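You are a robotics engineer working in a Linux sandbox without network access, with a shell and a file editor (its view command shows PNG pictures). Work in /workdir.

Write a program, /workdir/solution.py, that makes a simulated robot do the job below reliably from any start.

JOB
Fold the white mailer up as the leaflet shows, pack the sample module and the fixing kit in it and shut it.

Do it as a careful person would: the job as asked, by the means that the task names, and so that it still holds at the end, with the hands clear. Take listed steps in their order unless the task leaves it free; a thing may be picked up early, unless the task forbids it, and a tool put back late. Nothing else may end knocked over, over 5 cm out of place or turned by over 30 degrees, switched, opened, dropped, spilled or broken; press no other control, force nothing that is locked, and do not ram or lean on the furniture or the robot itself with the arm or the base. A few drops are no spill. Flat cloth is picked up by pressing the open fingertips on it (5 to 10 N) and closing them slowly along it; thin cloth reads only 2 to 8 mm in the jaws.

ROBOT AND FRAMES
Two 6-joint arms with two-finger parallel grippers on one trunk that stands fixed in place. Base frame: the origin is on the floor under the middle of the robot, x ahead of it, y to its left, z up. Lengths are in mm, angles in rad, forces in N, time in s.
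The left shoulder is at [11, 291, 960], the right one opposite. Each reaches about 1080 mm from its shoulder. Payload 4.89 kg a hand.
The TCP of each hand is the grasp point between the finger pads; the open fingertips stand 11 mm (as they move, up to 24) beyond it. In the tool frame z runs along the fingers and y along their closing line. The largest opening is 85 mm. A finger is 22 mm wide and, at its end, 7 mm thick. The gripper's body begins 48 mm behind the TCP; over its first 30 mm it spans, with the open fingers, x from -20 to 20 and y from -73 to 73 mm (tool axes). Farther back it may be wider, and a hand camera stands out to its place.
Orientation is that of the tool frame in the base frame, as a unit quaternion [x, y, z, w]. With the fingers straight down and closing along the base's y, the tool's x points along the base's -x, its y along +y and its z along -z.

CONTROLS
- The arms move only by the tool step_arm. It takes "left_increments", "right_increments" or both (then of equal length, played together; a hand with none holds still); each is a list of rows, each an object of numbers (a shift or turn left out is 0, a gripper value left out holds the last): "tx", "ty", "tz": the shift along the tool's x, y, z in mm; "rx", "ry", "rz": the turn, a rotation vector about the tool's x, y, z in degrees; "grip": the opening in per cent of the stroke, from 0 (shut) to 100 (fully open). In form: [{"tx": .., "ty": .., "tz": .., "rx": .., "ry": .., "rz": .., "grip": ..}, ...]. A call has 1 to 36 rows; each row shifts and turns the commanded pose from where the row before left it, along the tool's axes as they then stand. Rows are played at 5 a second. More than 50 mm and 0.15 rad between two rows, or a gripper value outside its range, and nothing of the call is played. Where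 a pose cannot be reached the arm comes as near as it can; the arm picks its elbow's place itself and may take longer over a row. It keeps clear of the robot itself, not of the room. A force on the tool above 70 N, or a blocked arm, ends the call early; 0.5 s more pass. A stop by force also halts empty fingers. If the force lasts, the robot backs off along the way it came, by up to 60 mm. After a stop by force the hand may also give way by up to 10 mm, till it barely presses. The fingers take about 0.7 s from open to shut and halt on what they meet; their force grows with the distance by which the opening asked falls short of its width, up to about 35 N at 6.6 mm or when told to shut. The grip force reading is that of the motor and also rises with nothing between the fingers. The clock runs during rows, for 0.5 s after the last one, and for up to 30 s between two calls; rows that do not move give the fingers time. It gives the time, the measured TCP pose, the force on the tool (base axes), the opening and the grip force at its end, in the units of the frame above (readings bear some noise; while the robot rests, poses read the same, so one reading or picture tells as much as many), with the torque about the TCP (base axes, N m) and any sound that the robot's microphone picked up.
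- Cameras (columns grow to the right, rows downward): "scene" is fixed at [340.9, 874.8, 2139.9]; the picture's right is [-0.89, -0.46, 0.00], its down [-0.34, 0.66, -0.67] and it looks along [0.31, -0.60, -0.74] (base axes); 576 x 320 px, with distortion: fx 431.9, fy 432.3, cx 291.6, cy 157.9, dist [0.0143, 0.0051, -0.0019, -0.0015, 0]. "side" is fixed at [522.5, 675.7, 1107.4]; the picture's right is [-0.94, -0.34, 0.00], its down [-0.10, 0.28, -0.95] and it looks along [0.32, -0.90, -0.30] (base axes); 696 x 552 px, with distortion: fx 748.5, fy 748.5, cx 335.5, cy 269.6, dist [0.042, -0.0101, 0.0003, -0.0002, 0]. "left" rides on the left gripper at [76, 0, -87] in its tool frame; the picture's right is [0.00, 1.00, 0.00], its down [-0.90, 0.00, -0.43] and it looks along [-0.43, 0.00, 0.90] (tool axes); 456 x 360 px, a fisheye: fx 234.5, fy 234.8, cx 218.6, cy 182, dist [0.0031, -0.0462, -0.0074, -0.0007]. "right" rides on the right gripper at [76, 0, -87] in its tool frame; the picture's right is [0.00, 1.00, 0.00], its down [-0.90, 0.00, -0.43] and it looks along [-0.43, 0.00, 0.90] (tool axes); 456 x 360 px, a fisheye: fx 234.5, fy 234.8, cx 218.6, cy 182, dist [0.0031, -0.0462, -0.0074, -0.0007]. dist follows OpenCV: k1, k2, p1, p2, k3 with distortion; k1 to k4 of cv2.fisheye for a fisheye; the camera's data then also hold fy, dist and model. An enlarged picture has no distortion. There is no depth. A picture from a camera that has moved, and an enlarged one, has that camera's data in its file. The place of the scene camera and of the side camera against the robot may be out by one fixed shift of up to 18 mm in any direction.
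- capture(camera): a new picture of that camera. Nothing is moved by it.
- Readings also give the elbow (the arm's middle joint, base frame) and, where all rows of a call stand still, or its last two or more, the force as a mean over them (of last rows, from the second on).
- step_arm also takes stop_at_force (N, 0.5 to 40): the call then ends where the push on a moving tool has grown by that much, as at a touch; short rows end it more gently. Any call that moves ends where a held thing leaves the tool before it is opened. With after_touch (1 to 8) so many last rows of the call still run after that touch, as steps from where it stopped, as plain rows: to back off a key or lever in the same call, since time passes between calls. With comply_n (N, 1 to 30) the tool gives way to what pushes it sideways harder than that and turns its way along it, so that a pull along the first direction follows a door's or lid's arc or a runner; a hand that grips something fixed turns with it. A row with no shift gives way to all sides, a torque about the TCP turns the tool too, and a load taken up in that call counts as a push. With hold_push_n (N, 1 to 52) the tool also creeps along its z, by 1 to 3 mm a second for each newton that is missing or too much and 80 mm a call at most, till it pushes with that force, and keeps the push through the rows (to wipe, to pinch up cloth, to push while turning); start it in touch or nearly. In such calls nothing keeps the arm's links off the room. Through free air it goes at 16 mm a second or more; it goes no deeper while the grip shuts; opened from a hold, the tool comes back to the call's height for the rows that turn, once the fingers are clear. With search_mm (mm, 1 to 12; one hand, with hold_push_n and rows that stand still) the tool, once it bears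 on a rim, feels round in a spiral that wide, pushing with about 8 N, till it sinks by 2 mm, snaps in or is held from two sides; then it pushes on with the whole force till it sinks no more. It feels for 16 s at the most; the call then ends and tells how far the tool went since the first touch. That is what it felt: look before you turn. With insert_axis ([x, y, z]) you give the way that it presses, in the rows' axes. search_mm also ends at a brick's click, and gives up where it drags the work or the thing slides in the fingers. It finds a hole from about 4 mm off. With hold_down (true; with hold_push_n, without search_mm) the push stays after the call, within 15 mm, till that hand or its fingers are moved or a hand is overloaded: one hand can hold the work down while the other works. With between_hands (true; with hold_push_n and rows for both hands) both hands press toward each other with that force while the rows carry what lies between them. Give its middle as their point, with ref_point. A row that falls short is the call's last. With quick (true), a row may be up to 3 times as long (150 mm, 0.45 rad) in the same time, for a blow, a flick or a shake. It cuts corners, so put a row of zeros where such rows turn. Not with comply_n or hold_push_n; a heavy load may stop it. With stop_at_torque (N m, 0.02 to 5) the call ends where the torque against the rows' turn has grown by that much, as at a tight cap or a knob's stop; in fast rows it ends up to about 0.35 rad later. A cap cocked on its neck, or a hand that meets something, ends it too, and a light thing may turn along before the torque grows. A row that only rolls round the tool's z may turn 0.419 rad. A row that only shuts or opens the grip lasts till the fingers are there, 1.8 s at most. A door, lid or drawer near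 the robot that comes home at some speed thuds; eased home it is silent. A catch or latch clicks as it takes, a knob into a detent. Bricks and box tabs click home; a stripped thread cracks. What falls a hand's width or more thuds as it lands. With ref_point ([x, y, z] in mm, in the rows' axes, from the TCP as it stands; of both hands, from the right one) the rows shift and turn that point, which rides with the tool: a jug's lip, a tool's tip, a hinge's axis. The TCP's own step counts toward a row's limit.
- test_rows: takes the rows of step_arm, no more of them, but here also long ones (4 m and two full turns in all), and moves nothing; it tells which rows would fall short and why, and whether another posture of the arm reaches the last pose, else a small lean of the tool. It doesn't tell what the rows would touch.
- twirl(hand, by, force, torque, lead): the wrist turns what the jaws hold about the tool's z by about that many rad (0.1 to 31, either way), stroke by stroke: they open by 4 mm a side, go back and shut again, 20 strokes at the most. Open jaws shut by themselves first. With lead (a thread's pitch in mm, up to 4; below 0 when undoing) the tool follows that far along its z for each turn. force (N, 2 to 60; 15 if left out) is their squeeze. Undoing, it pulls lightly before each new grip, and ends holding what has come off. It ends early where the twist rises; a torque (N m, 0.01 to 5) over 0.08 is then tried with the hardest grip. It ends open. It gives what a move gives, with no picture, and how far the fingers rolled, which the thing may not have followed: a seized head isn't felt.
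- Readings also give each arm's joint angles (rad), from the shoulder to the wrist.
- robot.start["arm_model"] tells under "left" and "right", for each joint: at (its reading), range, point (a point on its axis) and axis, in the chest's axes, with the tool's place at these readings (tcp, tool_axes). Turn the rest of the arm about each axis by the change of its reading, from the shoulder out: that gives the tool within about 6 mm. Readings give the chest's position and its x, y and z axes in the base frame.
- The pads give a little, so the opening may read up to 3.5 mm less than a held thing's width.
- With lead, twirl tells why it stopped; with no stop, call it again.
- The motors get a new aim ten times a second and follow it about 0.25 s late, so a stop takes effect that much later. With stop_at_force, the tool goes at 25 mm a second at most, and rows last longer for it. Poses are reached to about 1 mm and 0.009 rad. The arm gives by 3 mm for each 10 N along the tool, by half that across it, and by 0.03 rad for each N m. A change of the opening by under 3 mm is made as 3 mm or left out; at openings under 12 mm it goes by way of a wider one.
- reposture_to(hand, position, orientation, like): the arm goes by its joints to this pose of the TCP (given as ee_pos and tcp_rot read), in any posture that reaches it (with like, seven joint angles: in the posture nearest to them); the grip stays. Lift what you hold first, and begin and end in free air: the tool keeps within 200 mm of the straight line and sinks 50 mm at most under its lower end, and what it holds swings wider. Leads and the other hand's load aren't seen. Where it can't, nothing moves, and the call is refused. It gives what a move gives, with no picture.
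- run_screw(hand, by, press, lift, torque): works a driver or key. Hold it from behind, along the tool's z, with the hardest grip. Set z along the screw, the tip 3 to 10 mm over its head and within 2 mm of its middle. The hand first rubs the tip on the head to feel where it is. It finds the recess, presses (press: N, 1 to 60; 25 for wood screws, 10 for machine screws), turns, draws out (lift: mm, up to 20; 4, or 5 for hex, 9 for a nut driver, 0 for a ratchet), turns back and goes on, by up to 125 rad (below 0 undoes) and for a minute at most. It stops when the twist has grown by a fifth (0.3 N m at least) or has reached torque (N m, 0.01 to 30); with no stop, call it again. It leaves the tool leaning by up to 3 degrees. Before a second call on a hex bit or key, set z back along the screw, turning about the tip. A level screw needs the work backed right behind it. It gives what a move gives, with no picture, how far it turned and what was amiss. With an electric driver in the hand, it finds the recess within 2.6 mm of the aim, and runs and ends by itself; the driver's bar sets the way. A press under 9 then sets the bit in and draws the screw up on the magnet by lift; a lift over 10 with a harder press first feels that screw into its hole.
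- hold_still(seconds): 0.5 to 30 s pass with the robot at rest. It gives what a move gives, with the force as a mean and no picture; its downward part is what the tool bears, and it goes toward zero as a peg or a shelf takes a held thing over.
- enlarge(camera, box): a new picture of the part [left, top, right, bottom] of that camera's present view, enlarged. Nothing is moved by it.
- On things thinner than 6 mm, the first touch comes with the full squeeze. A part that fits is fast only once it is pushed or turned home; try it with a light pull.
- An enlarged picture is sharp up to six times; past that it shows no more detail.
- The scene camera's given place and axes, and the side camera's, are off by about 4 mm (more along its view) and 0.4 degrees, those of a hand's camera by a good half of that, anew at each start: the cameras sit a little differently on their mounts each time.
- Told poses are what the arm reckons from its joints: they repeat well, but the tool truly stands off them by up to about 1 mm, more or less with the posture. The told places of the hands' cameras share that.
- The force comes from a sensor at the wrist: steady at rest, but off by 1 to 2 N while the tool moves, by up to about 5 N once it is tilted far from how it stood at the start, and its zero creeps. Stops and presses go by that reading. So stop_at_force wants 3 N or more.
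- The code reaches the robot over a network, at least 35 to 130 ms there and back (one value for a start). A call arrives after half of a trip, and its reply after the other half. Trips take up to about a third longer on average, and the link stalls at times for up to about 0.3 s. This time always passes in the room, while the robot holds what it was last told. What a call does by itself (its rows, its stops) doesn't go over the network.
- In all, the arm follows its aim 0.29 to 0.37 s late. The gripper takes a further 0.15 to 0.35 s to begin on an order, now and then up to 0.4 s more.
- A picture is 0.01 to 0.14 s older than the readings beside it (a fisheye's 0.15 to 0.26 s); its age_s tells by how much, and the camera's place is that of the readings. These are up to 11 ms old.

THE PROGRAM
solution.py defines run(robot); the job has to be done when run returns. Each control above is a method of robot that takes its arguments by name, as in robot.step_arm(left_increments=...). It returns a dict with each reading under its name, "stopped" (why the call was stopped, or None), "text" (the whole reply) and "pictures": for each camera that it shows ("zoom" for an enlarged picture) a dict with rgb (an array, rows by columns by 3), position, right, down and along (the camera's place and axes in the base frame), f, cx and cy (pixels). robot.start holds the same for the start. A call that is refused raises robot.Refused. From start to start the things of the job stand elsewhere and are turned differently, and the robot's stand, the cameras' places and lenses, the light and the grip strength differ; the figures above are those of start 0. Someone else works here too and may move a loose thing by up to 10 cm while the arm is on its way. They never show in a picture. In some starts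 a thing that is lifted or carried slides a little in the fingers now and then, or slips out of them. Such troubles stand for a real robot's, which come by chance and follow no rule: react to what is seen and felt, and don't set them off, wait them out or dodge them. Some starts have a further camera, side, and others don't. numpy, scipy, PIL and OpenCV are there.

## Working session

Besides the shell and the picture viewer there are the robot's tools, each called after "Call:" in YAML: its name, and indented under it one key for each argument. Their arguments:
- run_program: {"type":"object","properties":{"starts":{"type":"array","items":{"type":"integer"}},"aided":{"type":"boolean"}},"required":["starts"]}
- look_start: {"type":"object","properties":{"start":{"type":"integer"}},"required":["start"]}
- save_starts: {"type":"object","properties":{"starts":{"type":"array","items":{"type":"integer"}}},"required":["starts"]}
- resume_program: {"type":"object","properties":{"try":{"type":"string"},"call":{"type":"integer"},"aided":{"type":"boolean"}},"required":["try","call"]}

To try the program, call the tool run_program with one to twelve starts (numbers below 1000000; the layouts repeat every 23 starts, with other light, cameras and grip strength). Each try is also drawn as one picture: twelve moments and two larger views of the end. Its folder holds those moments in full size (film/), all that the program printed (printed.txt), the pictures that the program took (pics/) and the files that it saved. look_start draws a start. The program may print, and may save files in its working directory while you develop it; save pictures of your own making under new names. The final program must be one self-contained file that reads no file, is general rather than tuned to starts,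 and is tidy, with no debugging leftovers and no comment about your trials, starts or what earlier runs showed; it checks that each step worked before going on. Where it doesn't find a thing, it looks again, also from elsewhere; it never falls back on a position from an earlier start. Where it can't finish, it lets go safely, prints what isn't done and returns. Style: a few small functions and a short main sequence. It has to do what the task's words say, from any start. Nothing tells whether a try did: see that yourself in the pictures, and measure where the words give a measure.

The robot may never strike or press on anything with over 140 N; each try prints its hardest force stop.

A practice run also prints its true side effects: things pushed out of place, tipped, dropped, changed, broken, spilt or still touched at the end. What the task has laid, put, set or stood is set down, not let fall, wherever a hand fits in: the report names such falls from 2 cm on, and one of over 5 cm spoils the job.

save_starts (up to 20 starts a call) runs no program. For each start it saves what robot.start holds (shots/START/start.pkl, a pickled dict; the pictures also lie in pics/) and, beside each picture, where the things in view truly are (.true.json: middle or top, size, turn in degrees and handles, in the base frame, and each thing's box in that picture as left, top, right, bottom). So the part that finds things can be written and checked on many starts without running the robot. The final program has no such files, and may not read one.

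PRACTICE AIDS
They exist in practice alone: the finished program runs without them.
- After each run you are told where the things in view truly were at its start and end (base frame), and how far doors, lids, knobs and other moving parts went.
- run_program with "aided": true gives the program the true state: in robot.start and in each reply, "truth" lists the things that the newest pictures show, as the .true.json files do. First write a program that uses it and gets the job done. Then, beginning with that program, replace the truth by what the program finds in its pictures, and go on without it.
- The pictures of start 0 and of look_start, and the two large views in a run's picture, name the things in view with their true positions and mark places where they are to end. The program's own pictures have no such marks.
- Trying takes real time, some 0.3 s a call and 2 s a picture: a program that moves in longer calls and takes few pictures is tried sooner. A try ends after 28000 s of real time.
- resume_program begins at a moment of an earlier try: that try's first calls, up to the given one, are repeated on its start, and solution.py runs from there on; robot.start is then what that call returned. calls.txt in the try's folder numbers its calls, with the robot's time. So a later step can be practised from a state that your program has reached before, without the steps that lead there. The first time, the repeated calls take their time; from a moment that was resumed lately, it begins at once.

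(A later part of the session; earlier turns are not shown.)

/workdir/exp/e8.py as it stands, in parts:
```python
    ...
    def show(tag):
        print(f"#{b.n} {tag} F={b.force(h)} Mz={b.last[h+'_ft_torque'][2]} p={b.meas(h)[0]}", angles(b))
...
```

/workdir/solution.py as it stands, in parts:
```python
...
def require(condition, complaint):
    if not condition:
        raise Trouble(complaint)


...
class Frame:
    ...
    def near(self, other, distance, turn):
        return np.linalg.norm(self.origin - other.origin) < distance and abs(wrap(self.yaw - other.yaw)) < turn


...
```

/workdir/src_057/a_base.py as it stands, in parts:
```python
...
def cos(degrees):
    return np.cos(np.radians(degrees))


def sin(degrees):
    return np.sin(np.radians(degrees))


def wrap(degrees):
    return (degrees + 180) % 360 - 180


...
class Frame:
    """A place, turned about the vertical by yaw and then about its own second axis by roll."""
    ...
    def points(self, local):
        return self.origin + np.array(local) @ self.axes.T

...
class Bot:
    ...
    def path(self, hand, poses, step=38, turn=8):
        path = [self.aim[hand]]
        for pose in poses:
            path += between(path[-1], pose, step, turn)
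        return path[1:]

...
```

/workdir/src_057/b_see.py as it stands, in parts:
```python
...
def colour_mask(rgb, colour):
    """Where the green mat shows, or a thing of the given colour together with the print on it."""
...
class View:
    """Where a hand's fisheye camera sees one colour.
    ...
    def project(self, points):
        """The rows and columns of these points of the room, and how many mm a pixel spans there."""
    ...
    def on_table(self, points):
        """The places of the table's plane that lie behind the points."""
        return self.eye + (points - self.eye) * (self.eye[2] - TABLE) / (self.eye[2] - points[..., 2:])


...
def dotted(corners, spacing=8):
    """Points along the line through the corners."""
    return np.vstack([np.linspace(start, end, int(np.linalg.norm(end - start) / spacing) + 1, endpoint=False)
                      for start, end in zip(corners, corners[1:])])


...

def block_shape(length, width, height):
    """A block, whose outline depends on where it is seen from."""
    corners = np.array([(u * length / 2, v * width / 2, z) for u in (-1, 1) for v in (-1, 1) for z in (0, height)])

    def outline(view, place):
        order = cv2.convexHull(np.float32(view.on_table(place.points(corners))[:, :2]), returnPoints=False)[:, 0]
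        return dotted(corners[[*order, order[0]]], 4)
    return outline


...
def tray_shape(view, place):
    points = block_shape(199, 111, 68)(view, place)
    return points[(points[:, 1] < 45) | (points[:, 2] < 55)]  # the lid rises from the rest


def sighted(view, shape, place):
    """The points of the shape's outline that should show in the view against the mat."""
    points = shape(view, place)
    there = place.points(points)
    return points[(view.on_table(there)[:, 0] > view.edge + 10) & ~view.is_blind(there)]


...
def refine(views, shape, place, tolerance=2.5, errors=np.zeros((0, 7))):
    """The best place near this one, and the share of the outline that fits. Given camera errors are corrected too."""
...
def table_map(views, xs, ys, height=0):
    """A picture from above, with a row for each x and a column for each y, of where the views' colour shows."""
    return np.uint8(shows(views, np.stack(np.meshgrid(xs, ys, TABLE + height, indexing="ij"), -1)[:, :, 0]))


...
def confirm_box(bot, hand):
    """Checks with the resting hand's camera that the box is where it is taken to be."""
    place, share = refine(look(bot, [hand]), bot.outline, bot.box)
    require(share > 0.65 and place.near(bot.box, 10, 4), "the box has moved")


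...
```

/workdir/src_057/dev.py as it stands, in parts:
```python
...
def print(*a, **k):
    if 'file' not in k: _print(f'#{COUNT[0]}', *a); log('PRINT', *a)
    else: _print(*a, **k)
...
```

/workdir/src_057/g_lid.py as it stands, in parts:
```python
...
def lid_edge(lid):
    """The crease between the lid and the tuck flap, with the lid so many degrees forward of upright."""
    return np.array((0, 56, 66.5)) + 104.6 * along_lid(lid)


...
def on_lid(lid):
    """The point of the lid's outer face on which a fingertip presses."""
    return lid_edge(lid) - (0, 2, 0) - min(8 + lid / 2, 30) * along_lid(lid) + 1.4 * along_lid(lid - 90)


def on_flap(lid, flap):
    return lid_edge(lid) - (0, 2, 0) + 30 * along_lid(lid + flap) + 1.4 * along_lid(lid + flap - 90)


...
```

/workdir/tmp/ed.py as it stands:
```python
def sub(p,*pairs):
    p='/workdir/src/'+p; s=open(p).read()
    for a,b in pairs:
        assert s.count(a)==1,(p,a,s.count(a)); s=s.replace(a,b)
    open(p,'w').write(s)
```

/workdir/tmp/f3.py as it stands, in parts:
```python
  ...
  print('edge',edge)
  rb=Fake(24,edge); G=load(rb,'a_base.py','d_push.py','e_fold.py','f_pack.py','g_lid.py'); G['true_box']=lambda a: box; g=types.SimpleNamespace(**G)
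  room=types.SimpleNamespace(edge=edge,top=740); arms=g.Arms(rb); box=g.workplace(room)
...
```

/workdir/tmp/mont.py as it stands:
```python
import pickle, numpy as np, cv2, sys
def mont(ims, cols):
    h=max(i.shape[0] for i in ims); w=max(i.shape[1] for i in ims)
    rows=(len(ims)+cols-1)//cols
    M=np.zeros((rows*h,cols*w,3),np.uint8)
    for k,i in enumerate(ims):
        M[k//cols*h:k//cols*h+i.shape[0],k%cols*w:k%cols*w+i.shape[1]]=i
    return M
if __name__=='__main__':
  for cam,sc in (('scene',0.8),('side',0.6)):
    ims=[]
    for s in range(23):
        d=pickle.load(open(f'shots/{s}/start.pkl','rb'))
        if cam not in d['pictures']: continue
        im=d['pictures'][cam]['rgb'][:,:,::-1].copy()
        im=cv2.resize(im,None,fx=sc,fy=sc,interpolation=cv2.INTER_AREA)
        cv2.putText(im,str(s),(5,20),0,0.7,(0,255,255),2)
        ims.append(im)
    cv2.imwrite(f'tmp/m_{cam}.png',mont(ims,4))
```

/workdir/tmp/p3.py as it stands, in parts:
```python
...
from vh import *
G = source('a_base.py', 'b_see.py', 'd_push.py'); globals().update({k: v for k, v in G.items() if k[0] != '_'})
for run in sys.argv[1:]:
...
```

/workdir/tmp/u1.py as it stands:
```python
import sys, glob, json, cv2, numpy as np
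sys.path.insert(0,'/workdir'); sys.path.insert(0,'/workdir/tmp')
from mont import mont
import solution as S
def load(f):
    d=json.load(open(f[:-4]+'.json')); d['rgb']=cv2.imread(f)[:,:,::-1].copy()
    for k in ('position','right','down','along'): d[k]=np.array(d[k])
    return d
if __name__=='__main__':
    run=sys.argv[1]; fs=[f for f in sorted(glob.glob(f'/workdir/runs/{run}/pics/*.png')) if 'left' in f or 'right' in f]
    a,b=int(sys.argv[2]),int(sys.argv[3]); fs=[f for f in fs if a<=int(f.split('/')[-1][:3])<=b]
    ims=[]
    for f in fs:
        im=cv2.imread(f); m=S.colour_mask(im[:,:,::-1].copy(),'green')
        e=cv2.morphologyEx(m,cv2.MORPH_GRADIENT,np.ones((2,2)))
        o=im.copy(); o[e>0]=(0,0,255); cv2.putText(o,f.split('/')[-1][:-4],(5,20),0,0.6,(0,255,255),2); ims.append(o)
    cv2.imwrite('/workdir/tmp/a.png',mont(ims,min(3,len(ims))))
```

View /workdir/tmp/a.png

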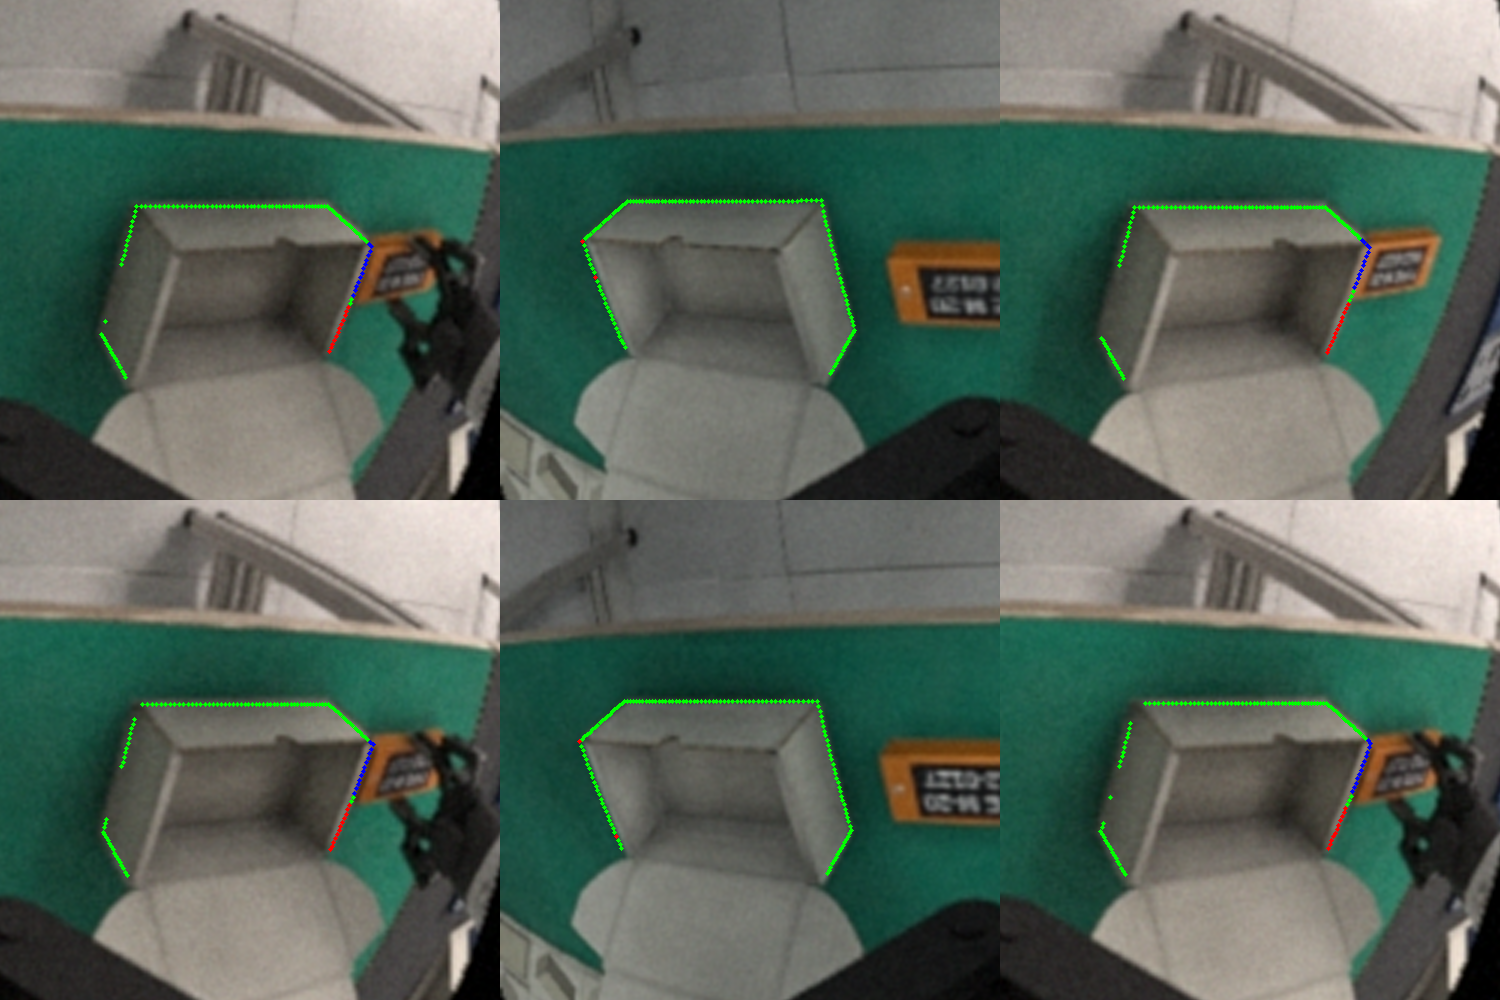

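```bash
cd /workdir; cat > tmp/u5.py <<'P'
import sys; sys.path.insert(0,'/workdir/tmp')
from u4 import *
f='/workdir/runs/057_start216/pics/347_right.png'
d=load(f); rgb=d['rgb']; m=S.colour_mask(rgb,'green')
v=S.View(d,'green',np.array([-0.5,-1.8,-0.5,0.1,0.1,1.1,0.]),590)
truth=S.Frame((703,-62,740),-90)
pts=truth.points(S.tray_shape(v,truth)); (r,c),_=v.project(pts)
K=6; im=cv2.resize(rgb[:,:,::-1],None,fx=K,fy=K,interpolation=cv2.INTER_NEAREST)
e=cv2.morphologyEx(cv2.resize(m,None,fx=K,fy=K,interpolation=cv2.INTER_NEAREST),cv2.MORPH_GRADIENT,np.ones((2,2)))
im[e>0]=(0,0,255)
for rr,cc in zip(r,c): cv2.circle(im,(int(K*cc+K/2),int(K*rr+K/2)),2,(0,255,255),-1)
r0,c0=int(K*r.mean()-400),int(K*c.mean()-450)
cv2.imwrite('/workdir/tmp/a.png',im[r0:r0+900,c0:c0+900])
row=int(r.mean())+12; cs=int(c.min())
print(rgb[row,cs-12:cs+16].T)
row=int(r.min()); print(rgb[row-14:row+10,int(c.mean())].T)
P
python3 tmp/u5.py
```

```text
[[26 22 23 29 27 25 26 23 22 23 21 19 20 23 21 19 19 29 41 53 61 66 72 71 74 77 80 84]
 [72 66 65 70 66 63 66 64 60 59 56 52 51 53 50 45 43 45 51 58 61 66 74 74 76 82 81 83]
 [58 52 52 57 56 52 54 52 48 48 46 41 41 43 39 35 35 38 45 52 55 58 66 66 68 71 72 74]]
[[ 30  28  25  27  25  21  24  26  24  26  25  25  28  30  48  73  90 100 106 107 110 111 117 121]
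 [ 80  80  76  75  73  72  72  74  70  69  68  68  68  64  72  82  93 101 103 102 108 109 113 120]
 [ 64  61  59  60  60  57  62  62  57  56  55  56  55  51  60  75  87  93  95  95 100 100 103 110]]
```

View /workdir/tmp/a.png

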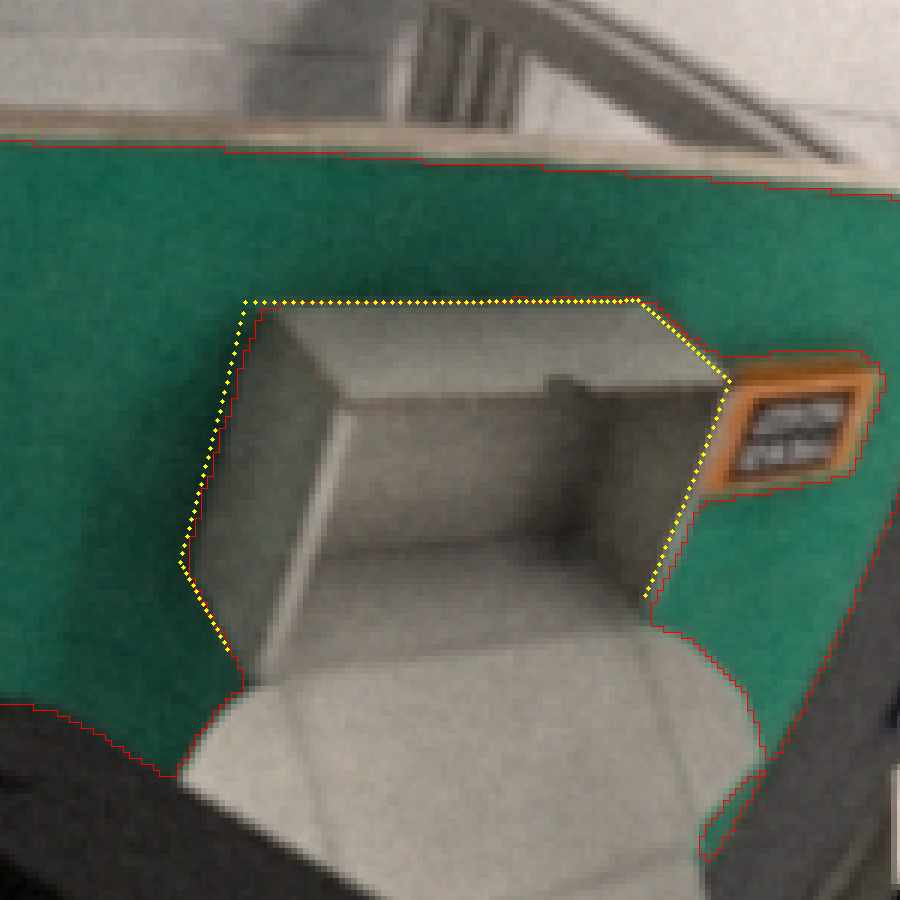

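```bash
cd /workdir; ls runs/*/truth.jsonl | tr '\n' ' '; head -c 600 runs/046_start*/truth.jsonl | head -5; ls runs/046_start*/ | head -12
```

```text
runs/038_start0/truth.jsonl runs/038_start13/truth.jsonl runs/038_start15/truth.jsonl runs/038_start22/truth.jsonl runs/038_start3/truth.jsonl runs/038_start4/truth.jsonl runs/039_start22/truth.jsonl runs/043_start46/truth.jsonl runs/043_start49/truth.jsonl runs/043_start56/truth.jsonl runs/043_start59/truth.jsonl runs/043_start63/truth.jsonl runs/043_start68/truth.jsonl runs/045_start46/truth.jsonl runs/045_start49/truth.jsonl runs/045_start59/truth.jsonl runs/045_start70/truth.jsonl runs/045_start74/truth.jsonl runs/045_start75/truth.jsonl runs/045_start80/truth.jsonl runs/045_start88/truth.jsonl runs/046_start100/truth.jsonl runs/046_start49/truth.jsonl runs/046_start59/truth.jsonl runs/046_start75/truth.jsonl runs/046_start80/truth.jsonl runs/046_start94/truth.jsonl runs/046_start96/truth.jsonl runs/046_start99/truth.jsonl runs/048_start203/truth.jsonl runs/049_start203/truth.jsonl runs/050_start203/truth.jsonl runs/051_start203/truth.jsonl runs/052_start203/truth.jsonl runs/053_start203/truth.jsonl runs/054_start203/truth.jsonl runs/055_start203/truth.jsonl runs/056_start203/truth.jsonl ==> runs/046_start100/truth.jsonl <==
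{"call": 3, "cam": "left", "by": "survey", "truth": {"white mailer": {"centre": [734.0, -214.0, 741.0], "yaw": -124.0, "tilt": 0}, "sample module": {"centre": [892.0, 115.0, 752.0], "yaw": 141.0, "tilt": 0}, "inside": {"yaw": -124.0}, "fixing kit": {"centre": [784.0, -621.0, 749.0], "yaw": 123.0, "tilt": 0}, "right inner wall": {"centre": [622.0, -382.0, 741.0], "now": 0.0}, "right wall top": {"centre": [642.0, -353.0, 741.0], "now": 0.0}, "right outer wall": {"centre": [662.0, -323.0, 741.0], "now": -0.0}, "right front ear": {"centre": [598.0, -265.0, 741.0], "now": -0.0}, "right back ear": {
==> runs/046_start49/truth.jsonl <==
{"call": 3, "cam": "left", "by": "survey", "truth": {"white mailer": {"centre": [811.0, -299.0, 741.0], "yaw": -44.0, "tilt": 0}, "sample module": {"centre": [891.0, 26.0, 752.0], "yaw": -71.0, "tilt": 0}, "inside": {"yaw": -44.0}, "fixing kit": {"centre": [809.0, -572.0, 749.0], "yaw": 79.0, "tilt": 0}, "left inner wall": {"centre": [665.0, -160.0, 741.0], "now": -0.0}, "left wall top": {"centre": [690.0, -184.0, 741.0], "now": -0.0}, "left lid wing": {"centre": [849.0, -99.0, 741.0], "now": 0.0}, "left back ear": {"centre": [784.0, -156.0, 741.0], "now": 0.0}, "left outer wall": {"centre": [
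==> runs/046_start59/truth.jsonl <==
runs/046_start100/:
calls.txt
film
film.png
log.txt
pics
printed.txt
solution.py
truth.jsonl

runs/046_start49/:
calls.txt
```

```bash
cd /workdir; cat > tmp/u6.py <<'P'
# tray / blank fit errors with different masks
import sys, pickle, os; sys.path.insert(0,'/workdir/tmp')
from u1 import *
from multiprocessing import Pool
np.set_printoptions(suppress=True,linewidth=200,precision=1)
END={212:(722,-62,-88),213:(769,-66,-89),214:(717,-61,-89),215:(722,-63,-89),216:(703,-62,-90),217:(725,-61,-89),218:(716,-58,-90),219:(718,-61,-89),220:(727,-58,-90),221:(716,-61,-89),222:(719,-62,-88),223:(720,-60,-90)}
START={212:(748,-117,-119),213:(805,-339,144),214:(782,-325,-90),215:(734,-214,-124),216:(734,-257,-104),217:(789,-267,-159),218:(762,-333,-98),219:(757,-203,-129),220:(779,-307,-9),221:(703,-163,-90),222:(694,-191,-94),223:(786,-188,-141)}
def pics(run): return [f for f in sorted(glob.glob(f'/workdir/runs/{run}/pics/*.png')) if ('left' in f or 'right' in f) and '000_' not in f]
def cases():
    out=[]
    for n,t in END.items():
        fs=pics(f'057_start{n}')
        out.append((f'057_{n}',fs[:6],START[n],[('tray',fs[-7:-5] if n==216 else fs[-5:-3],t)]))
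    for d in sorted(glob.glob('/workdir/runs/046_start*')):
        fs=pics(os.path.basename(d)); T=[json.loads(l) for l in open(d+'/truth.jsonl')]; assert len(T)==len(fs)
        pose=lambda t:(*t['truth']['white mailer']['centre'][:2],t['truth']['white mailer']['yaw'])
        cs=[]
        for i in range(len(T)-1):
            if T[i]['by']==T[i+1]['by']=='find_box' and T[i]['cam']=='left' and T[i+1]['call']==T[i]['call']+1:
                tr=T[i+1]['truth']; a=lambda k: tr.get(k,{}).get('now',0)
                sh='tray' if a('left wall top')>80 else 'ends' if a('front wall')>50 else 'back' if a('back wall')>50 else 'flat'
                cs.append((sh,fs[i:i+2],pose(T[i+1])))
        out.append((os.path.basename(d),fs[:6],pose(T[0]),cs))
    return out
SH=dict(tray=S.tray_shape,ends=S.ENDS_UP,back=S.BACK_UP,flat=S.FLAT)
old=S.colour_mask
def make(gamma,frac,size,sig):
    def mask(rgb,colour):
        m=old(rgb,colour)
        if colour!='green': return m
        red,green,blue=cv2.split(cv2.GaussianBlur(np.float32(rgb)**gamma,(0,0),sig))
        white=(m==0)&(green>np.percentile(green,60)); k=np.median(green[white]/red[white])
        g=green-k*red
        level=cv2.dilate(cv2.blur(g,(3,3))*m,np.ones((size,size)))
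        return np.uint8((g>frac*level)&(level>0))
    return mask
def one(arg):
    (name,sv,st,cs),variant=arg
    S.colour_mask=old if variant is None else make(*variant)
    errors=np.zeros((2,7)); V=lambda f,e:S.View(load(f),'green',errors[0 if 'left' in f else 1],e)
    views=[V(f,600) for f in sv]
    xs, ys = np.arange(400, 1100, 2), np.arange(-1000, 700, 10)
    mat = S.table_map(views, xs, ys); columns = mat.sum(0) > 60
    edge=np.median(xs[mat[:, columns].argmax(0)])
    box=S.Frame((*st[:2],740),st[2])
    for tol in (8,4,2.5): box,share=S.refine(views,S.FLAT,box,tol,errors)
    res=[]
    for sh,fs,t in cs:
        vs=[V(f,edge) for f in fs]; tr=S.Frame((*t[:2],740),t[2]); r=[]
        for sub in ([vs[0]],[vs[1]],vs):
            q,s=S.refine(sub,SH[sh],tr); r+=[*(q.origin-tr.origin)[:2],S.wrap(q.yaw-tr.yaw),s]
        res.append((sh,r))
    return name,share,errors[:,6],(box.origin[:2]-st[:2]),res
if __name__=='__main__':
    C=cases()
    for variant in eval(sys.argv[1]):
        with Pool(2) as p: R=p.map(one,[(c,variant) for c in C])
        print('VARIANT',variant,'survey share min %.2f mean %.2f'%(min(r[1] for r in R),np.mean([r[1] for r in R])),'bleed',np.percentile([r[2] for r in R],[0,50,100]),'err',np.mean([r[3] for r in R],0),np.std([r[3] for r in R],0))
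        for sh in SH:
            A=np.array([x for r in R for s,x in r[4] if s==sh]); A[:,3::4]*=100
            print(' ',sh,len(A),'mean',A.mean(0),'\n        min',A.min(0),'\n        max',A.max(0))
        if len(sys.argv)>2:
            for r in R: print(r[0],round(r[1],2),r[2],np.array([x for s,x in r[4] if s=='tray'][0]))
P
OMP_NUM_THREADS=1 python3 tmp/u6.py "[None,(2.2,0.5,9,0.6),(1,0.5,9,0.6)]" v
```

```text
VARIANT None survey share min 0.75 mean 0.93 bleed [0.3 0.7 1.9] err [0.6 0.2] [1.  1.1]
  tray 61 mean [ 1.7 -1.5  0.4 97.3  2.4  2.2 -0.2 84.4  2.  -1.6  0.3 89.3] 
        min [-2.  -5.1 -0.4 85.3 -1.2 -2.3 -1.7 64.4 -1.5 -5.  -0.5 79.9] 
        max [  4.2   1.5   1.2 100.    5.7   5.9   0.9  99.1   4.7   1.4   1.1  98.5]
  ends 16 mean [ 0.4 -0.6  0.1 99.6  0.3  0.9  0.1 94.6  0.1  0.1  0.1 99.8] 
        min [-2.1 -3.4 -0.3 96.7 -1.5 -1.1 -0.2 83.3 -2.2 -2.8 -0.4 98.7] 
        max [  2.7   1.2   0.5 100.    2.    2.2   0.5 100.    1.7   1.7   0.7 100. ]
  back 24 mean [ 1.3 -1.   0.4 97.4  0.5  0.6  0.6 68.8  0.7  0.4  0.2 97.8] 
        min [-2.  -5.5 -0.2 86.7 -1.7 -5.3 -0.4  3.3 -2.1 -2.9 -0.3 91.7] 
        max [  3.4   1.9   1.9 100.    2.9   3.7   2.8 100.    2.8   2.4   0.8 100. ]
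  flat 21 mean [ 0.8  0.   0.1 94.5  0.6  0.6  0.2 95.1  0.6  0.3  0.1 94.5] 
        min [-2.1 -2.7 -0.5 87.4 -2.1 -2.8 -0.3 84.5 -2.3 -2.8 -0.4 88.4] 
        max [  3.    3.3   0.6  99.2   2.9   3.6   0.6 100.    2.9   3.4   0.6  98.1]
057_212 0.95 [1.  0.8] [ 1.4 -5.1 -0.4  0.9  1.2 -0.3 -1.1  0.8  1.3 -5.  -0.4  0.9]
057_213 0.76 [0.3 1.4] [1.7 0.6 0.7 1.  3.2 1.  0.9 0.6 2.4 0.3 0.5 0.8]
057_214 0.97 [0.6 0.9] [ 2.3 -2.2  0.3  1.   3.   4.5 -1.   0.9  2.4 -1.9  0.1  0.9]
057_215 0.94 [0.6 0.8] [ 2.5 -0.2  0.4  0.9  2.2  4.5 -0.3  0.9  2.2  0.3  0.4  0.9]
057_216 0.89 [0.6 1.9] [ 1.7 -1.5  0.8  1.   4.6  2.1  0.3  0.7  2.2 -1.5  0.7  0.8]
057_217 0.97 [0.5 0.7] [ 0.6 -1.3  0.9  0.9  2.3  2.1 -0.6  0.9  1.6 -1.5  0.2  0.9]
057_218 0.97 [0.5 0.5] [ 2.6 -2.1  0.3  0.9  2.2  2.8 -0.8  0.9  2.4 -1.9  0.2  0.9]
057_219 0.95 [0.6 0.7] [ 0.7 -1.3  0.6  0.9  0.2  3.4  0.1  0.9  0.4 -0.7  0.7  0.9]
057_220 0.94 [0.7 0.5] [ 2.2 -1.4 -0.2  0.9  3.1  3.3 -0.9  0.8  2.4 -1.4 -0.3  0.8]
057_221 0.93 [1.1 1. ] [ 1.5 -4.7  0.2  0.9  1.4  2.3 -0.6  0.8  1.3 -4.6  0.2  0.9]
057_222 0.95 [1.2 0.7] [ 2.5 -0.2  0.5  0.9  1.   1.1  0.1  0.9  1.8  0.3  0.6  0.9]
057_223 0.94 [0.9 0.6] [ 2.7 -2.4 -0.2  0.9  3.   0.8 -1.1  0.9  2.8 -2.7 -0.3  0.9]
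046_start100 0.93 [0.7 1.1] [-0.1 -2.   0.6  1.   1.2  3.9 -0.4  0.8  0.4 -2.3  0.2  0.9]
046_start49 0.88 [0.5 1.1] [ 1.7 -0.5  0.1  1.   1.  -2.2  0.   0.8  1.5 -0.6  0.1  0.9]
046_start59 0.94 [0.7 1.1] [ 3.  -1.5  0.3  1.   4.4  4.3 -1.   0.9  3.7 -1.6 -0.1  0.9]
046_start75 0.75 [0.7 0.8] [ 0.8 -0.5  0.4  1.  -0.6  1.4 -0.2  0.9  0.1  0.2  0.2  1. ]
046_start80 0.97 [0.6 1.1] [ 1.7 -2.2  0.5  1.   5.1  5.  -0.9  0.8  3.5 -2.8 -0.5  0.9]
046_start94 0.96 [0.4 0.8] [-0.8  1.  -0.1  1.  -0.8  0.   0.5  0.8 -0.8  1.   0.1  1. ]
046_start96 0.93 [0.9 0.6] [ 1.2 -3.7  1.   1.   2.3 -0.7 -0.   1.   1.7 -4.1  0.6  0.9]
046_start99 0.97 [0.6 1.4] [ 2.9 -0.8  0.5  1.   3.5  4.9  0.1  0.8  3.2 -1.2  0.5  0.9]
VARIANT (2.2, 0.5, 9, 0.6) survey share min 0.73 mean 0.92 bleed [-0.8 -0.2  0.8] err [0.3 0.3] [1.2 1.1]
  tray 61 mean [ 2.2 -4.1 -0.2 92.4  1.5  2.3  0.9 93.5  1.6 -1.7  0.2 85.3] 
        min [-1.9 -8.  -1.3 77.9 -2.2 -1.9  0.1 74.6 -2.1 -5.1 -0.9 70.8] 
        max [  6.2  -0.4   1.1 100.    5.2  12.1   1.9 100.    5.1   1.4   1.3  98.4]
  ends 16 mean [ 0.6 -1.2  0.2 98.9  1.   0.8 -0.1 93.6  0.4 -0.3  0.1 98.3] 
        min [-1.9 -5.3 -0.3 96.7 -1.1 -0.7 -0.6 83.3 -1.6 -2.6 -0.5 93.5] 
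        max [  3.7   0.9   0.6 100.    3.3   2.5   0.2 100.    2.    1.1   0.6 100. ]
  back 24 mean [ 1.  -0.8  0.3 95.6  0.7  0.2  0.4 68.5  0.9  0.   0.2 96.7] 
        min [ -1.6  -8.3  -1.3  83.3  -4.8 -14.8  -1.6   3.3  -1.8  -4.   -0.4  87.2] 
        max [  4.3   3.9   3.  100.    3.    6.1   5.1 100.    4.2   2.7   0.7 100. ]
  flat 21 mean [ 0.6 -0.  -0.  94.1  0.5  0.6  0.1 94.5  0.5  0.3  0.  93.9] 
        min [-2.5 -2.4 -0.7 83.2 -2.3 -3.1 -0.3 85.7 -2.3 -2.9 -0.7 88.3] 
        max [ 3.7  3.9  0.8 98.5  3.5  2.9  0.6 99.1  3.5  3.2  0.7 98.1]
057_212 0.96 [-0.  -0.5] [ 2.  -8.  -0.4  0.8 -0.5 -1.9  0.2  0.9  0.  -2.4  0.3  0.8]
057_213 0.73 [-0.8  0.5] [-1.9 -0.4 -0.9  1.   1.8  5.3  1.9  0.9 -2.1  0.5 -0.7  0.7]
057_214 0.96 [-0.1  0.1] [ 2.5 -4.6 -0.4  0.9  3.2  7.4  1.1  0.9  3.1 -4.   0.1  0.8]
057_215 0.95 [-0.4 -0.3] [ 2.9 -2.2 -0.2  0.8  0.7  2.3  0.8  1.   1.6 -1.1  0.3  0.8]
057_216 0.87 [-0.2  0.8] [ 4.4 -3.1 -0.1  0.8  3.7 12.1  0.3  0.7  4.2 -2.7 -0.1  0.7]
057_217 0.94 [ 0.2 -0.5] [ 4.3 -4.3  0.2  0.8  0.8  0.6  1.4  0.9  1.4 -0.2  0.8  0.8]
057_218 0.96 [-0.4 -0.4] [ 1.9 -4.5 -0.2  1.   0.2  1.8  1.3  1.   0.3 -0.6  1.   0.9]
057_219 0.95 [-0.2 -0.4] [ 1.9 -4.   0.2  0.9 -1.4  3.   1.7  0.9 -0.5 -0.3  0.8  0.8]
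057_220 0.95 [-0.4 -0.2] [ 2.9 -4.2 -0.5  0.9  2.8  4.   0.5  1.   2.9 -3.3 -0.5  0.8]
057_221 0.93 [ 0.4 -0.1] [ 1.9 -6.4  0.1  0.8  0.4  1.2  0.9  1.   0.9 -1.3  0.6  0.8]
057_222 0.94 [ 0.  -0.6] [ 2.9 -2.8  0.3  0.9 -0.  -0.1  1.2  0.9  0.9 -0.9  0.9  0.9]
057_223 0.93 [ 0.  -0.5] [ 3.6 -6.5 -0.6  0.8  1.9 -0.2  0.7  1.   1.9 -1.   0.3  0.8]
046_start100 0.94 [-0.3  0.1] [ 0.4 -4.9 -0.   1.  -0.1  3.5  1.   1.   0.6 -3.8  0.   0.8]
046_start49 0.85 [-0.5  0.1] [ 2.9 -2.1 -0.4  1.   1.   2.1  0.9  0.9  1.7 -0.5  0.4  0.9]
046_start59 0.94 [-0.2  0.3] [ 3.1 -3.6 -0.6  1.   3.9  4.8  0.1  1.   3.4 -0.5 -0.   0.9]
046_start75 0.73 [-0.6 -0.5] [ 0.  -2.2 -1.1  1.  -1.5  1.5  0.3  1.  -0.8 -1.3 -0.5  0.9]
046_start80 0.96 [-0.3  0.2] [ 3.1 -5.6 -0.4  1.   3.6  1.1  0.6  0.9  3.3 -2.8 -0.2  0.9]
046_start94 0.97 [-0.4 -0.6] [ 0.9 -2.3 -0.3  0.9 -1.6  1.7  0.8  1.  -0.5 -0.7  0.1  0.9]
046_start96 0.93 [ 0.1 -0.4] [ 2.5 -6.   0.4  0.9  3.1  0.1  0.5  1.   2.6 -1.3  0.5  0.9]
046_start99 0.96 [-0.   0.4] [ 4.9 -4.6 -0.4  0.8  4.   1.9  0.9  0.8  4.5 -3.   0.   0.8]
VARIANT (1, 0.5, 9, 0.6) survey share min 0.75 mean 0.92 bleed [0.3 0.8 1.9] err [0.7 0.3] [1.1 1.2]
  tray 61 mean [ 1.4 -1.4  0.3 97.9  2.1  1.6  0.  91.5  1.5 -1.3  0.2 92.5] 
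        min [-2.7 -5.3 -0.6 88.2 -1.9 -2.4 -1.1 70.5 -2.4 -4.8 -0.6 79.2] 
        max [  4.4   1.5   1.1 100.    5.4  10.5   1.1 100.    4.2   1.3   1.1  99.6]
  ends 16 mean [ 0.9 -0.9  0.2 99.6  0.8  0.7  0.  94.2  0.5  0.   0.1 99.7] 
        min [-2.3 -4.5 -0.3 96.7 -0.8 -1.1 -0.3 83.3 -2.4 -2.3 -0.4 98.7] 
        max [  3.4   1.5   0.6 100.    3.2   2.2   0.5 100.    2.3   1.9   0.6 100. ]
  back 24 mean [ 1.4 -0.6  0.2 96.3  1.2  1.4  0.4 68.6  1.1  0.3  0.2 97.6] 
        min [-1.9 -3.1 -0.5 83.3 -1.7 -1.1 -1.6  3.3 -2.1 -2.9 -0.3 94.4] 
        max [  3.6   1.9   1.  100.    5.3   7.2   1.8 100.    3.6   2.6   0.7 100. ]
  flat 21 mean [ 1.2 -0.   0.1 94.   0.7  0.7  0.1 94.3  0.9  0.3  0.1 94. ] 
        min [-2.7 -3.  -0.7 86.8 -2.5 -2.8 -0.4 82.8 -2.8 -2.9 -0.5 87.1] 
        max [ 3.7  3.1  0.6 97.7  3.2  3.4  0.6 99.2  3.4  3.1  0.6 98.1]
057_212 0.95 [1.1 0.7] [ 2.1 -5.3 -0.5  0.9  1.  -1.5 -1.   0.9  1.5 -4.8 -0.4  0.9]
057_213 0.76 [0.3 1.7] [-1.6  1.5  0.3  0.9  2.4  1.9  1.   0.7  0.1  0.9 -0.3  0.8]
057_214 0.96 [0.7 1.1] [ 1.5 -2.1 -0.6  1.   2.7  5.3 -0.6  0.9  1.8 -1.7 -0.5  0.9]
057_215 0.94 [0.7 0.9] [ 1.4  0.2  0.4  0.9  2.1  3.4 -0.1  0.9  1.5  0.6  0.2  0.9]
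057_216 0.89 [0.7 1.9] [ 2.1 -1.3  0.3  1.   5.1 10.5 -0.4  0.8  2.4 -1.   0.5  0.8]
057_217 0.93 [0.8 0.7] [ 3.5 -1.2  0.3  0.9  1.7  1.6 -0.4  0.9  2.4 -0.2  0.1  0.9]
057_218 0.96 [0.8 0.7] [ 1.8 -1.  -0.3  0.9  1.   1.1 -0.1  1.   1.2 -0.7  0.   1. ]
057_219 0.93 [0.7 0.8] [ 1.2 -1.8  0.6  0.9 -0.1  2.4  0.4  1.   0.4 -0.7  0.7  0.9]
057_220 0.94 [0.8 0.8] [ 1.8 -0.7 -0.4  1.   2.5  2.5 -1.1  0.9  2.1 -0.5 -0.6  0.9]
057_221 0.93 [1.2 1. ] [ 1.6 -5.1  0.2  0.9  0.7  1.5 -0.4  0.9  1.1 -4.5  0.3  0.9]
057_222 0.95 [1.1 0.7] [1.9 0.9 0.5 0.9 0.9 2.  0.1 0.9 1.3 1.3 0.5 0.9]
057_223 0.94 [0.9 0.7] [ 1.9 -3.  -0.5  0.9  2.6  0.1 -0.6  1.   2.1 -2.9 -0.5  0.9]
046_start100 0.93 [0.7 1.2] [-0.1 -2.2  0.5  1.   0.7  3.8  0.1  0.9  0.  -2.   0.6  0.9]
046_start49 0.86 [0.5 1.1] [ 1.5 -0.4  0.5  1.   0.8 -0.8  0.7  0.8  1.2 -0.3  0.7  0.9]
046_start59 0.94 [0.9 1.3] [ 2.2 -1.7 -0.2  1.   4.1  2.8 -0.3  1.   2.8 -1.5 -0.1  0.9]
046_start75 0.75 [0.6 0.8] [ 0.1 -0.4  0.1  1.  -0.9 -1.5 -0.   1.  -0.3 -0.2  0.   1. ]
046_start80 0.96 [0.7 1.3] [ 1.4 -2.2  0.3  1.   4.2 -0.9 -0.1  0.8  2.6 -2.5 -0.3  0.9]
046_start94 0.96 [0.5 0.7] [-1.9  0.9  0.6  1.  -1.4  0.3  0.6  1.  -1.7  0.7  0.5  1. ]
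046_start96 0.92 [1.  0.7] [ 2.6 -3.8  0.7  1.   2.2 -1.5  0.   1.   2.4 -3.5  0.5  1. ]
046_start99 0.97 [0.8 1.5] [ 3.3 -0.9  0.4  1.   3.3 -2.4  0.6  0.8  3.4 -1.2  0.4  0.9]
```

```bash
cd /workdir; grep -h -B1 "FIT [A-Z_]* n=1" runs/046_start*/log.txt | grep FIT | awk '{print $2,$5,$7}' | sort | awk '{a[$1]=a[$1]" "substr($2,7)} END{for(k in a) print k, a[k]}'
cat > tmp/u7.py <<'P'
import sys; sys.path.insert(0,'/workdir/tmp')
import u6; from u6 import *
def tray(lift,inset=0):
    corners=np.array([(u*(99.5-inset*(z<9)),v*(55.5-inset*(z<9)),z) for u in (-1,1) for v in (-1,1) for z in (lift,68)])
    def outline(view,place):
        order = cv2.convexHull(np.float32(view.on_table(place.points(corners))[:, :2]), returnPoints=False)[:, 0]
        p=S.dotted(corners[[*order, order[0]]], 4)
        return p[(p[:,1]<45)|(p[:,2]<55)]
    return outline
if __name__=='__main__':
    C=[(a,b,c,[x for x in d if x[0]=='tray']) for a,b,c,d in cases()]
    for lift in (0,2,3,4):
        SH['tray']=tray(lift)
        with Pool(2) as p: R=p.map(one,[(c,None) for c in C])
        A=np.array([x for r in R for s,x in r[4]]); A[:,3::4]*=100
        print(lift,'mean',A.mean(0),'\n  min',A.min(0),'\n  max',A.max(0))
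P
OMP_NUM_THREADS=1 python3 tmp/u7.py
```

```text
FLAT  0.87 0.89 0.91 0.92 0.92 0.92 0.92 0.93 0.93 0.93 0.94 0.94 0.95 0.97 0.97 0.97 0.98 0.98 0.98 0.99 0.99
ENDS_UP  1.00 1.00 1.00 1.00 1.00 1.00 1.00 1.00
BACK_UP  0.96 0.96 0.96 0.96 0.98 1.00 1.00 1.00 1.00 1.00 1.00 1.00 1.00 1.00 1.00 1.00
TRAY  0.67 0.76 0.76 0.77 0.78 0.79 0.80 0.81 0.82 0.83 0.86 0.88 0.89 0.91 0.91 0.91 0.95 0.95 0.95 0.95 0.95 0.96 0.96 0.97 0.97 0.98 0.99 0.99 0.99 0.99 0.99 0.99 1.00 1.00 1.00 1.00 1.00 1.00 1.00 1.00
0 mean [ 1.7 -1.5  0.4 97.3  2.4  2.2 -0.2 84.4  2.  -1.6  0.3 89.3] 
  min [-2.  -5.1 -0.4 85.3 -1.2 -2.3 -1.7 64.4 -1.5 -5.  -0.5 79.9] 
  max [  4.2   1.5   1.2 100.    5.7   5.9   0.9  99.1   4.7   1.4   1.1  98.5]
2 mean [ 0.7 -0.4  0.5 98.2  1.4  0.4 -0.2 86.6  1.1 -0.6  0.2 92.9] 
  min [-3.  -4.  -0.3 92.5 -2.1 -5.5 -1.3 65.4 -2.4 -3.9 -0.7 80.1] 
  max [  3.2   2.6   1.3 100.    4.7   4.7   0.7 100.    3.9   2.4   1.   99.6]
3 mean [ 0.2  0.2  0.6 98.2  0.9 -0.3 -0.2 88.4  0.6 -0.   0.1 94.4] 
  min [-3.5 -3.4 -0.3 94.  -2.6 -5.8 -1.3 65.4 -2.8 -3.4 -0.8 80.8] 
  max [  2.6   3.    1.4 100.    4.1   4.2   0.7 100.    3.5   2.9   1.   99.6]
4 mean [-0.3  0.7  0.6 98.3  0.4 -0.5 -0.3 90.2  0.1  0.4  0.2 95. ] 
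  min [-4.  -2.8 -0.2 94.  -3.1 -6.1 -1.9 65.4 -3.5 -2.7 -0.9 85.4] 
  max [  2.1   3.5   1.5 100.    3.6   3.5   0.5 100.    3.    3.2   1.1 100. ]
```

```bash
cd /workdir; python3 - <<'P'
import sys; sys.path.insert(0,'/workdir/tmp')
from ed import sub
sub('b_see.py',('''def block_shape(length, width, height):
    """A block, whose outline depends on where it is seen from."""
    corners = np.array([(u * length / 2, v * width / 2, z) for u in (-1, 1) for v in (-1, 1) for z in (0, height)])
''','''def block_shape(length, width, height, foot=0):
    """A block, whose outline depends on where it is seen from. Its foot is rounded and does not show."""
    corners = np.array([(u * length / 2, v * width / 2, z) for u in (-1, 1) for v in (-1, 1) for z in (foot, height)])
'''),('block_shape(199, 111, 68)','block_shape(199, 111, 68, 3.5)'))
sub('g_lid.py',('lid_edge(lid) - (0, 2, 0) - min','lid_edge(lid) - min'),('lid_edge(lid) - (0, 2, 0) + 30','lid_edge(lid) + 30'))
P
./mk.sh final; cat > tmp/u8.py <<'P'
import sys; sys.path.insert(0,'/workdir/tmp')
import u6; from u6 import *
def job(case):
    name,sv,st,cs=case; rng=np.random.default_rng(1)
    errors=np.zeros((2,7)); V=lambda f,e:S.View(load(f),'green',errors[0 if 'left' in f else 1],e)
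    views=[V(f,600) for f in sv]
    xs, ys = np.arange(400, 1100, 2), np.arange(-1000, 700, 10)
    mat = S.table_map(views, xs, ys); columns = mat.sum(0) > 60
    edge=np.median(xs[mat[:, columns].argmax(0)]); box=S.Frame((*st[:2],740),st[2])
    for tol in (8,4,2.5): box,share=S.refine(views,S.FLAT,box,tol,errors)
    out=[]
    for sh,fs,t in cs:
        vs=[V(f,edge) for f in fs]; tr=S.Frame((*t[:2],740),t[2]); both,sb=S.refine(vs,SH[sh],tr)
        for k,v in enumerate(vs):
            if sh=='back' and len(S.sighted(v,SH[sh],tr))<40: continue
            for d in [0]+list(rng.uniform(15,100,12)):
                a=rng.uniform(0,6.28); b=S.Frame(both.origin+(d*np.cos(a),d*np.sin(a),0),both.yaw+rng.normal()*5*(d>0))
                q,s=S.refine([v],SH[sh],b); out.append((list(SH).index(sh),k,d,s,np.linalg.norm(q.origin-b.origin),abs(S.wrap(q.yaw-b.yaw)),sb))
    return out
if __name__=='__main__':
    with Pool(2) as p: A=np.array(sum(p.map(job,cases()),[]))
    np.set_printoptions(precision=2)
    for i,sh in enumerate(SH):
        for k in (0,1):
            B=A[(A[:,0]==i)&(A[:,1]==k)]; ok=B[B[:,2]==0]; bad=B[B[:,2]>0]
            print(sh,k,len(ok),'true: share',np.sort(ok[:,3])[:4],'dist',np.sort(ok[:,4])[-3:],'turn',np.sort(ok[:,5])[-2:],'both',ok[:,6].min().round(2),'| missed of',len(bad),[(th,dd,int(((bad[:,3]>th)&(bad[:,4]<dd)&(bad[:,5]<4)).sum())) for th,dd in ((.65,10),(.55,12),(.5,12),(.5,15))])
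P
OMP_NUM_THREADS=1 python3 tmp/u8.py
```

```text
tray 0 61 true: share [0.94 0.94 0.94 0.95] dist [1.81 1.95 2.59] turn [1.31 1.48] both 0.83 | missed of 732 [(0.65, 10, 0), (0.55, 12, 0), (0.5, 12, 0), (0.5, 15, 6)]
tray 1 61 true: share [0.69 0.7  0.71 0.75] dist [4.82 4.95 5.35] turn [1.44 1.44] both 0.83 | missed of 732 [(0.65, 10, 0), (0.55, 12, 0), (0.5, 12, 0), (0.5, 15, 0)]
ends 0 16 true: share [0.93 0.93 1.   1.  ] dist [2.1  2.26 2.38] turn [0.21 0.23] both 0.99 | missed of 192 [(0.65, 10, 1), (0.55, 12, 2), (0.5, 12, 2), (0.5, 15, 4)]
ends 1 16 true: share [0.87 0.87 0.87 0.87] dist [1.76 2.06 2.5 ] turn [0.37 0.45] both 0.99 | missed of 192 [(0.65, 10, 0), (0.55, 12, 0), (0.5, 12, 0), (0.5, 15, 0)]
back 0 18 true: share [0.96 0.96 0.96 0.96] dist [1.34 1.96 2.19] turn [0.12 0.22] both 0.92 | missed of 216 [(0.65, 10, 0), (0.55, 12, 1), (0.5, 12, 1), (0.5, 15, 1)]
back 1 14 true: share [0.98 0.98 1.   1.  ] dist [1.13 1.31 2.04] turn [0.31 0.31] both 0.98 | missed of 168 [(0.65, 10, 0), (0.55, 12, 0), (0.5, 12, 0), (0.5, 15, 0)]
flat 0 21 true: share [0.87 0.9  0.92 0.92] dist [0.8  1.21 1.99] turn [0.18 0.19] both 0.88 | missed of 252 [(0.65, 10, 0), (0.55, 12, 0), (0.5, 12, 0), (0.5, 15, 0)]
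flat 1 21 true: share [0.83 0.88 0.9  0.9 ] dist [1.06 1.26 1.34] turn [0.23 0.31] both 0.88 | missed of 252 [(0.65, 10, 0), (0.55, 12, 0), (0.5, 12, 0), (0.5, 15, 0)]
```

```bash
cd /workdir; python3 - <<'P'
import sys; sys.path.insert(0,'/workdir/tmp')
from ed import sub
sub('b_see.py',('require(share > 0.65 and place.near(bot.box, 10, 4)','require(share > 0.55 and place.near(bot.box, 12, 4)'))
P
./mk.sh 0 99; tail -2 solution.py
```

```text
    SHOWN.clear(); print('END', changes())
def run(robot): run_steps(robot, 0, 99, None)
```

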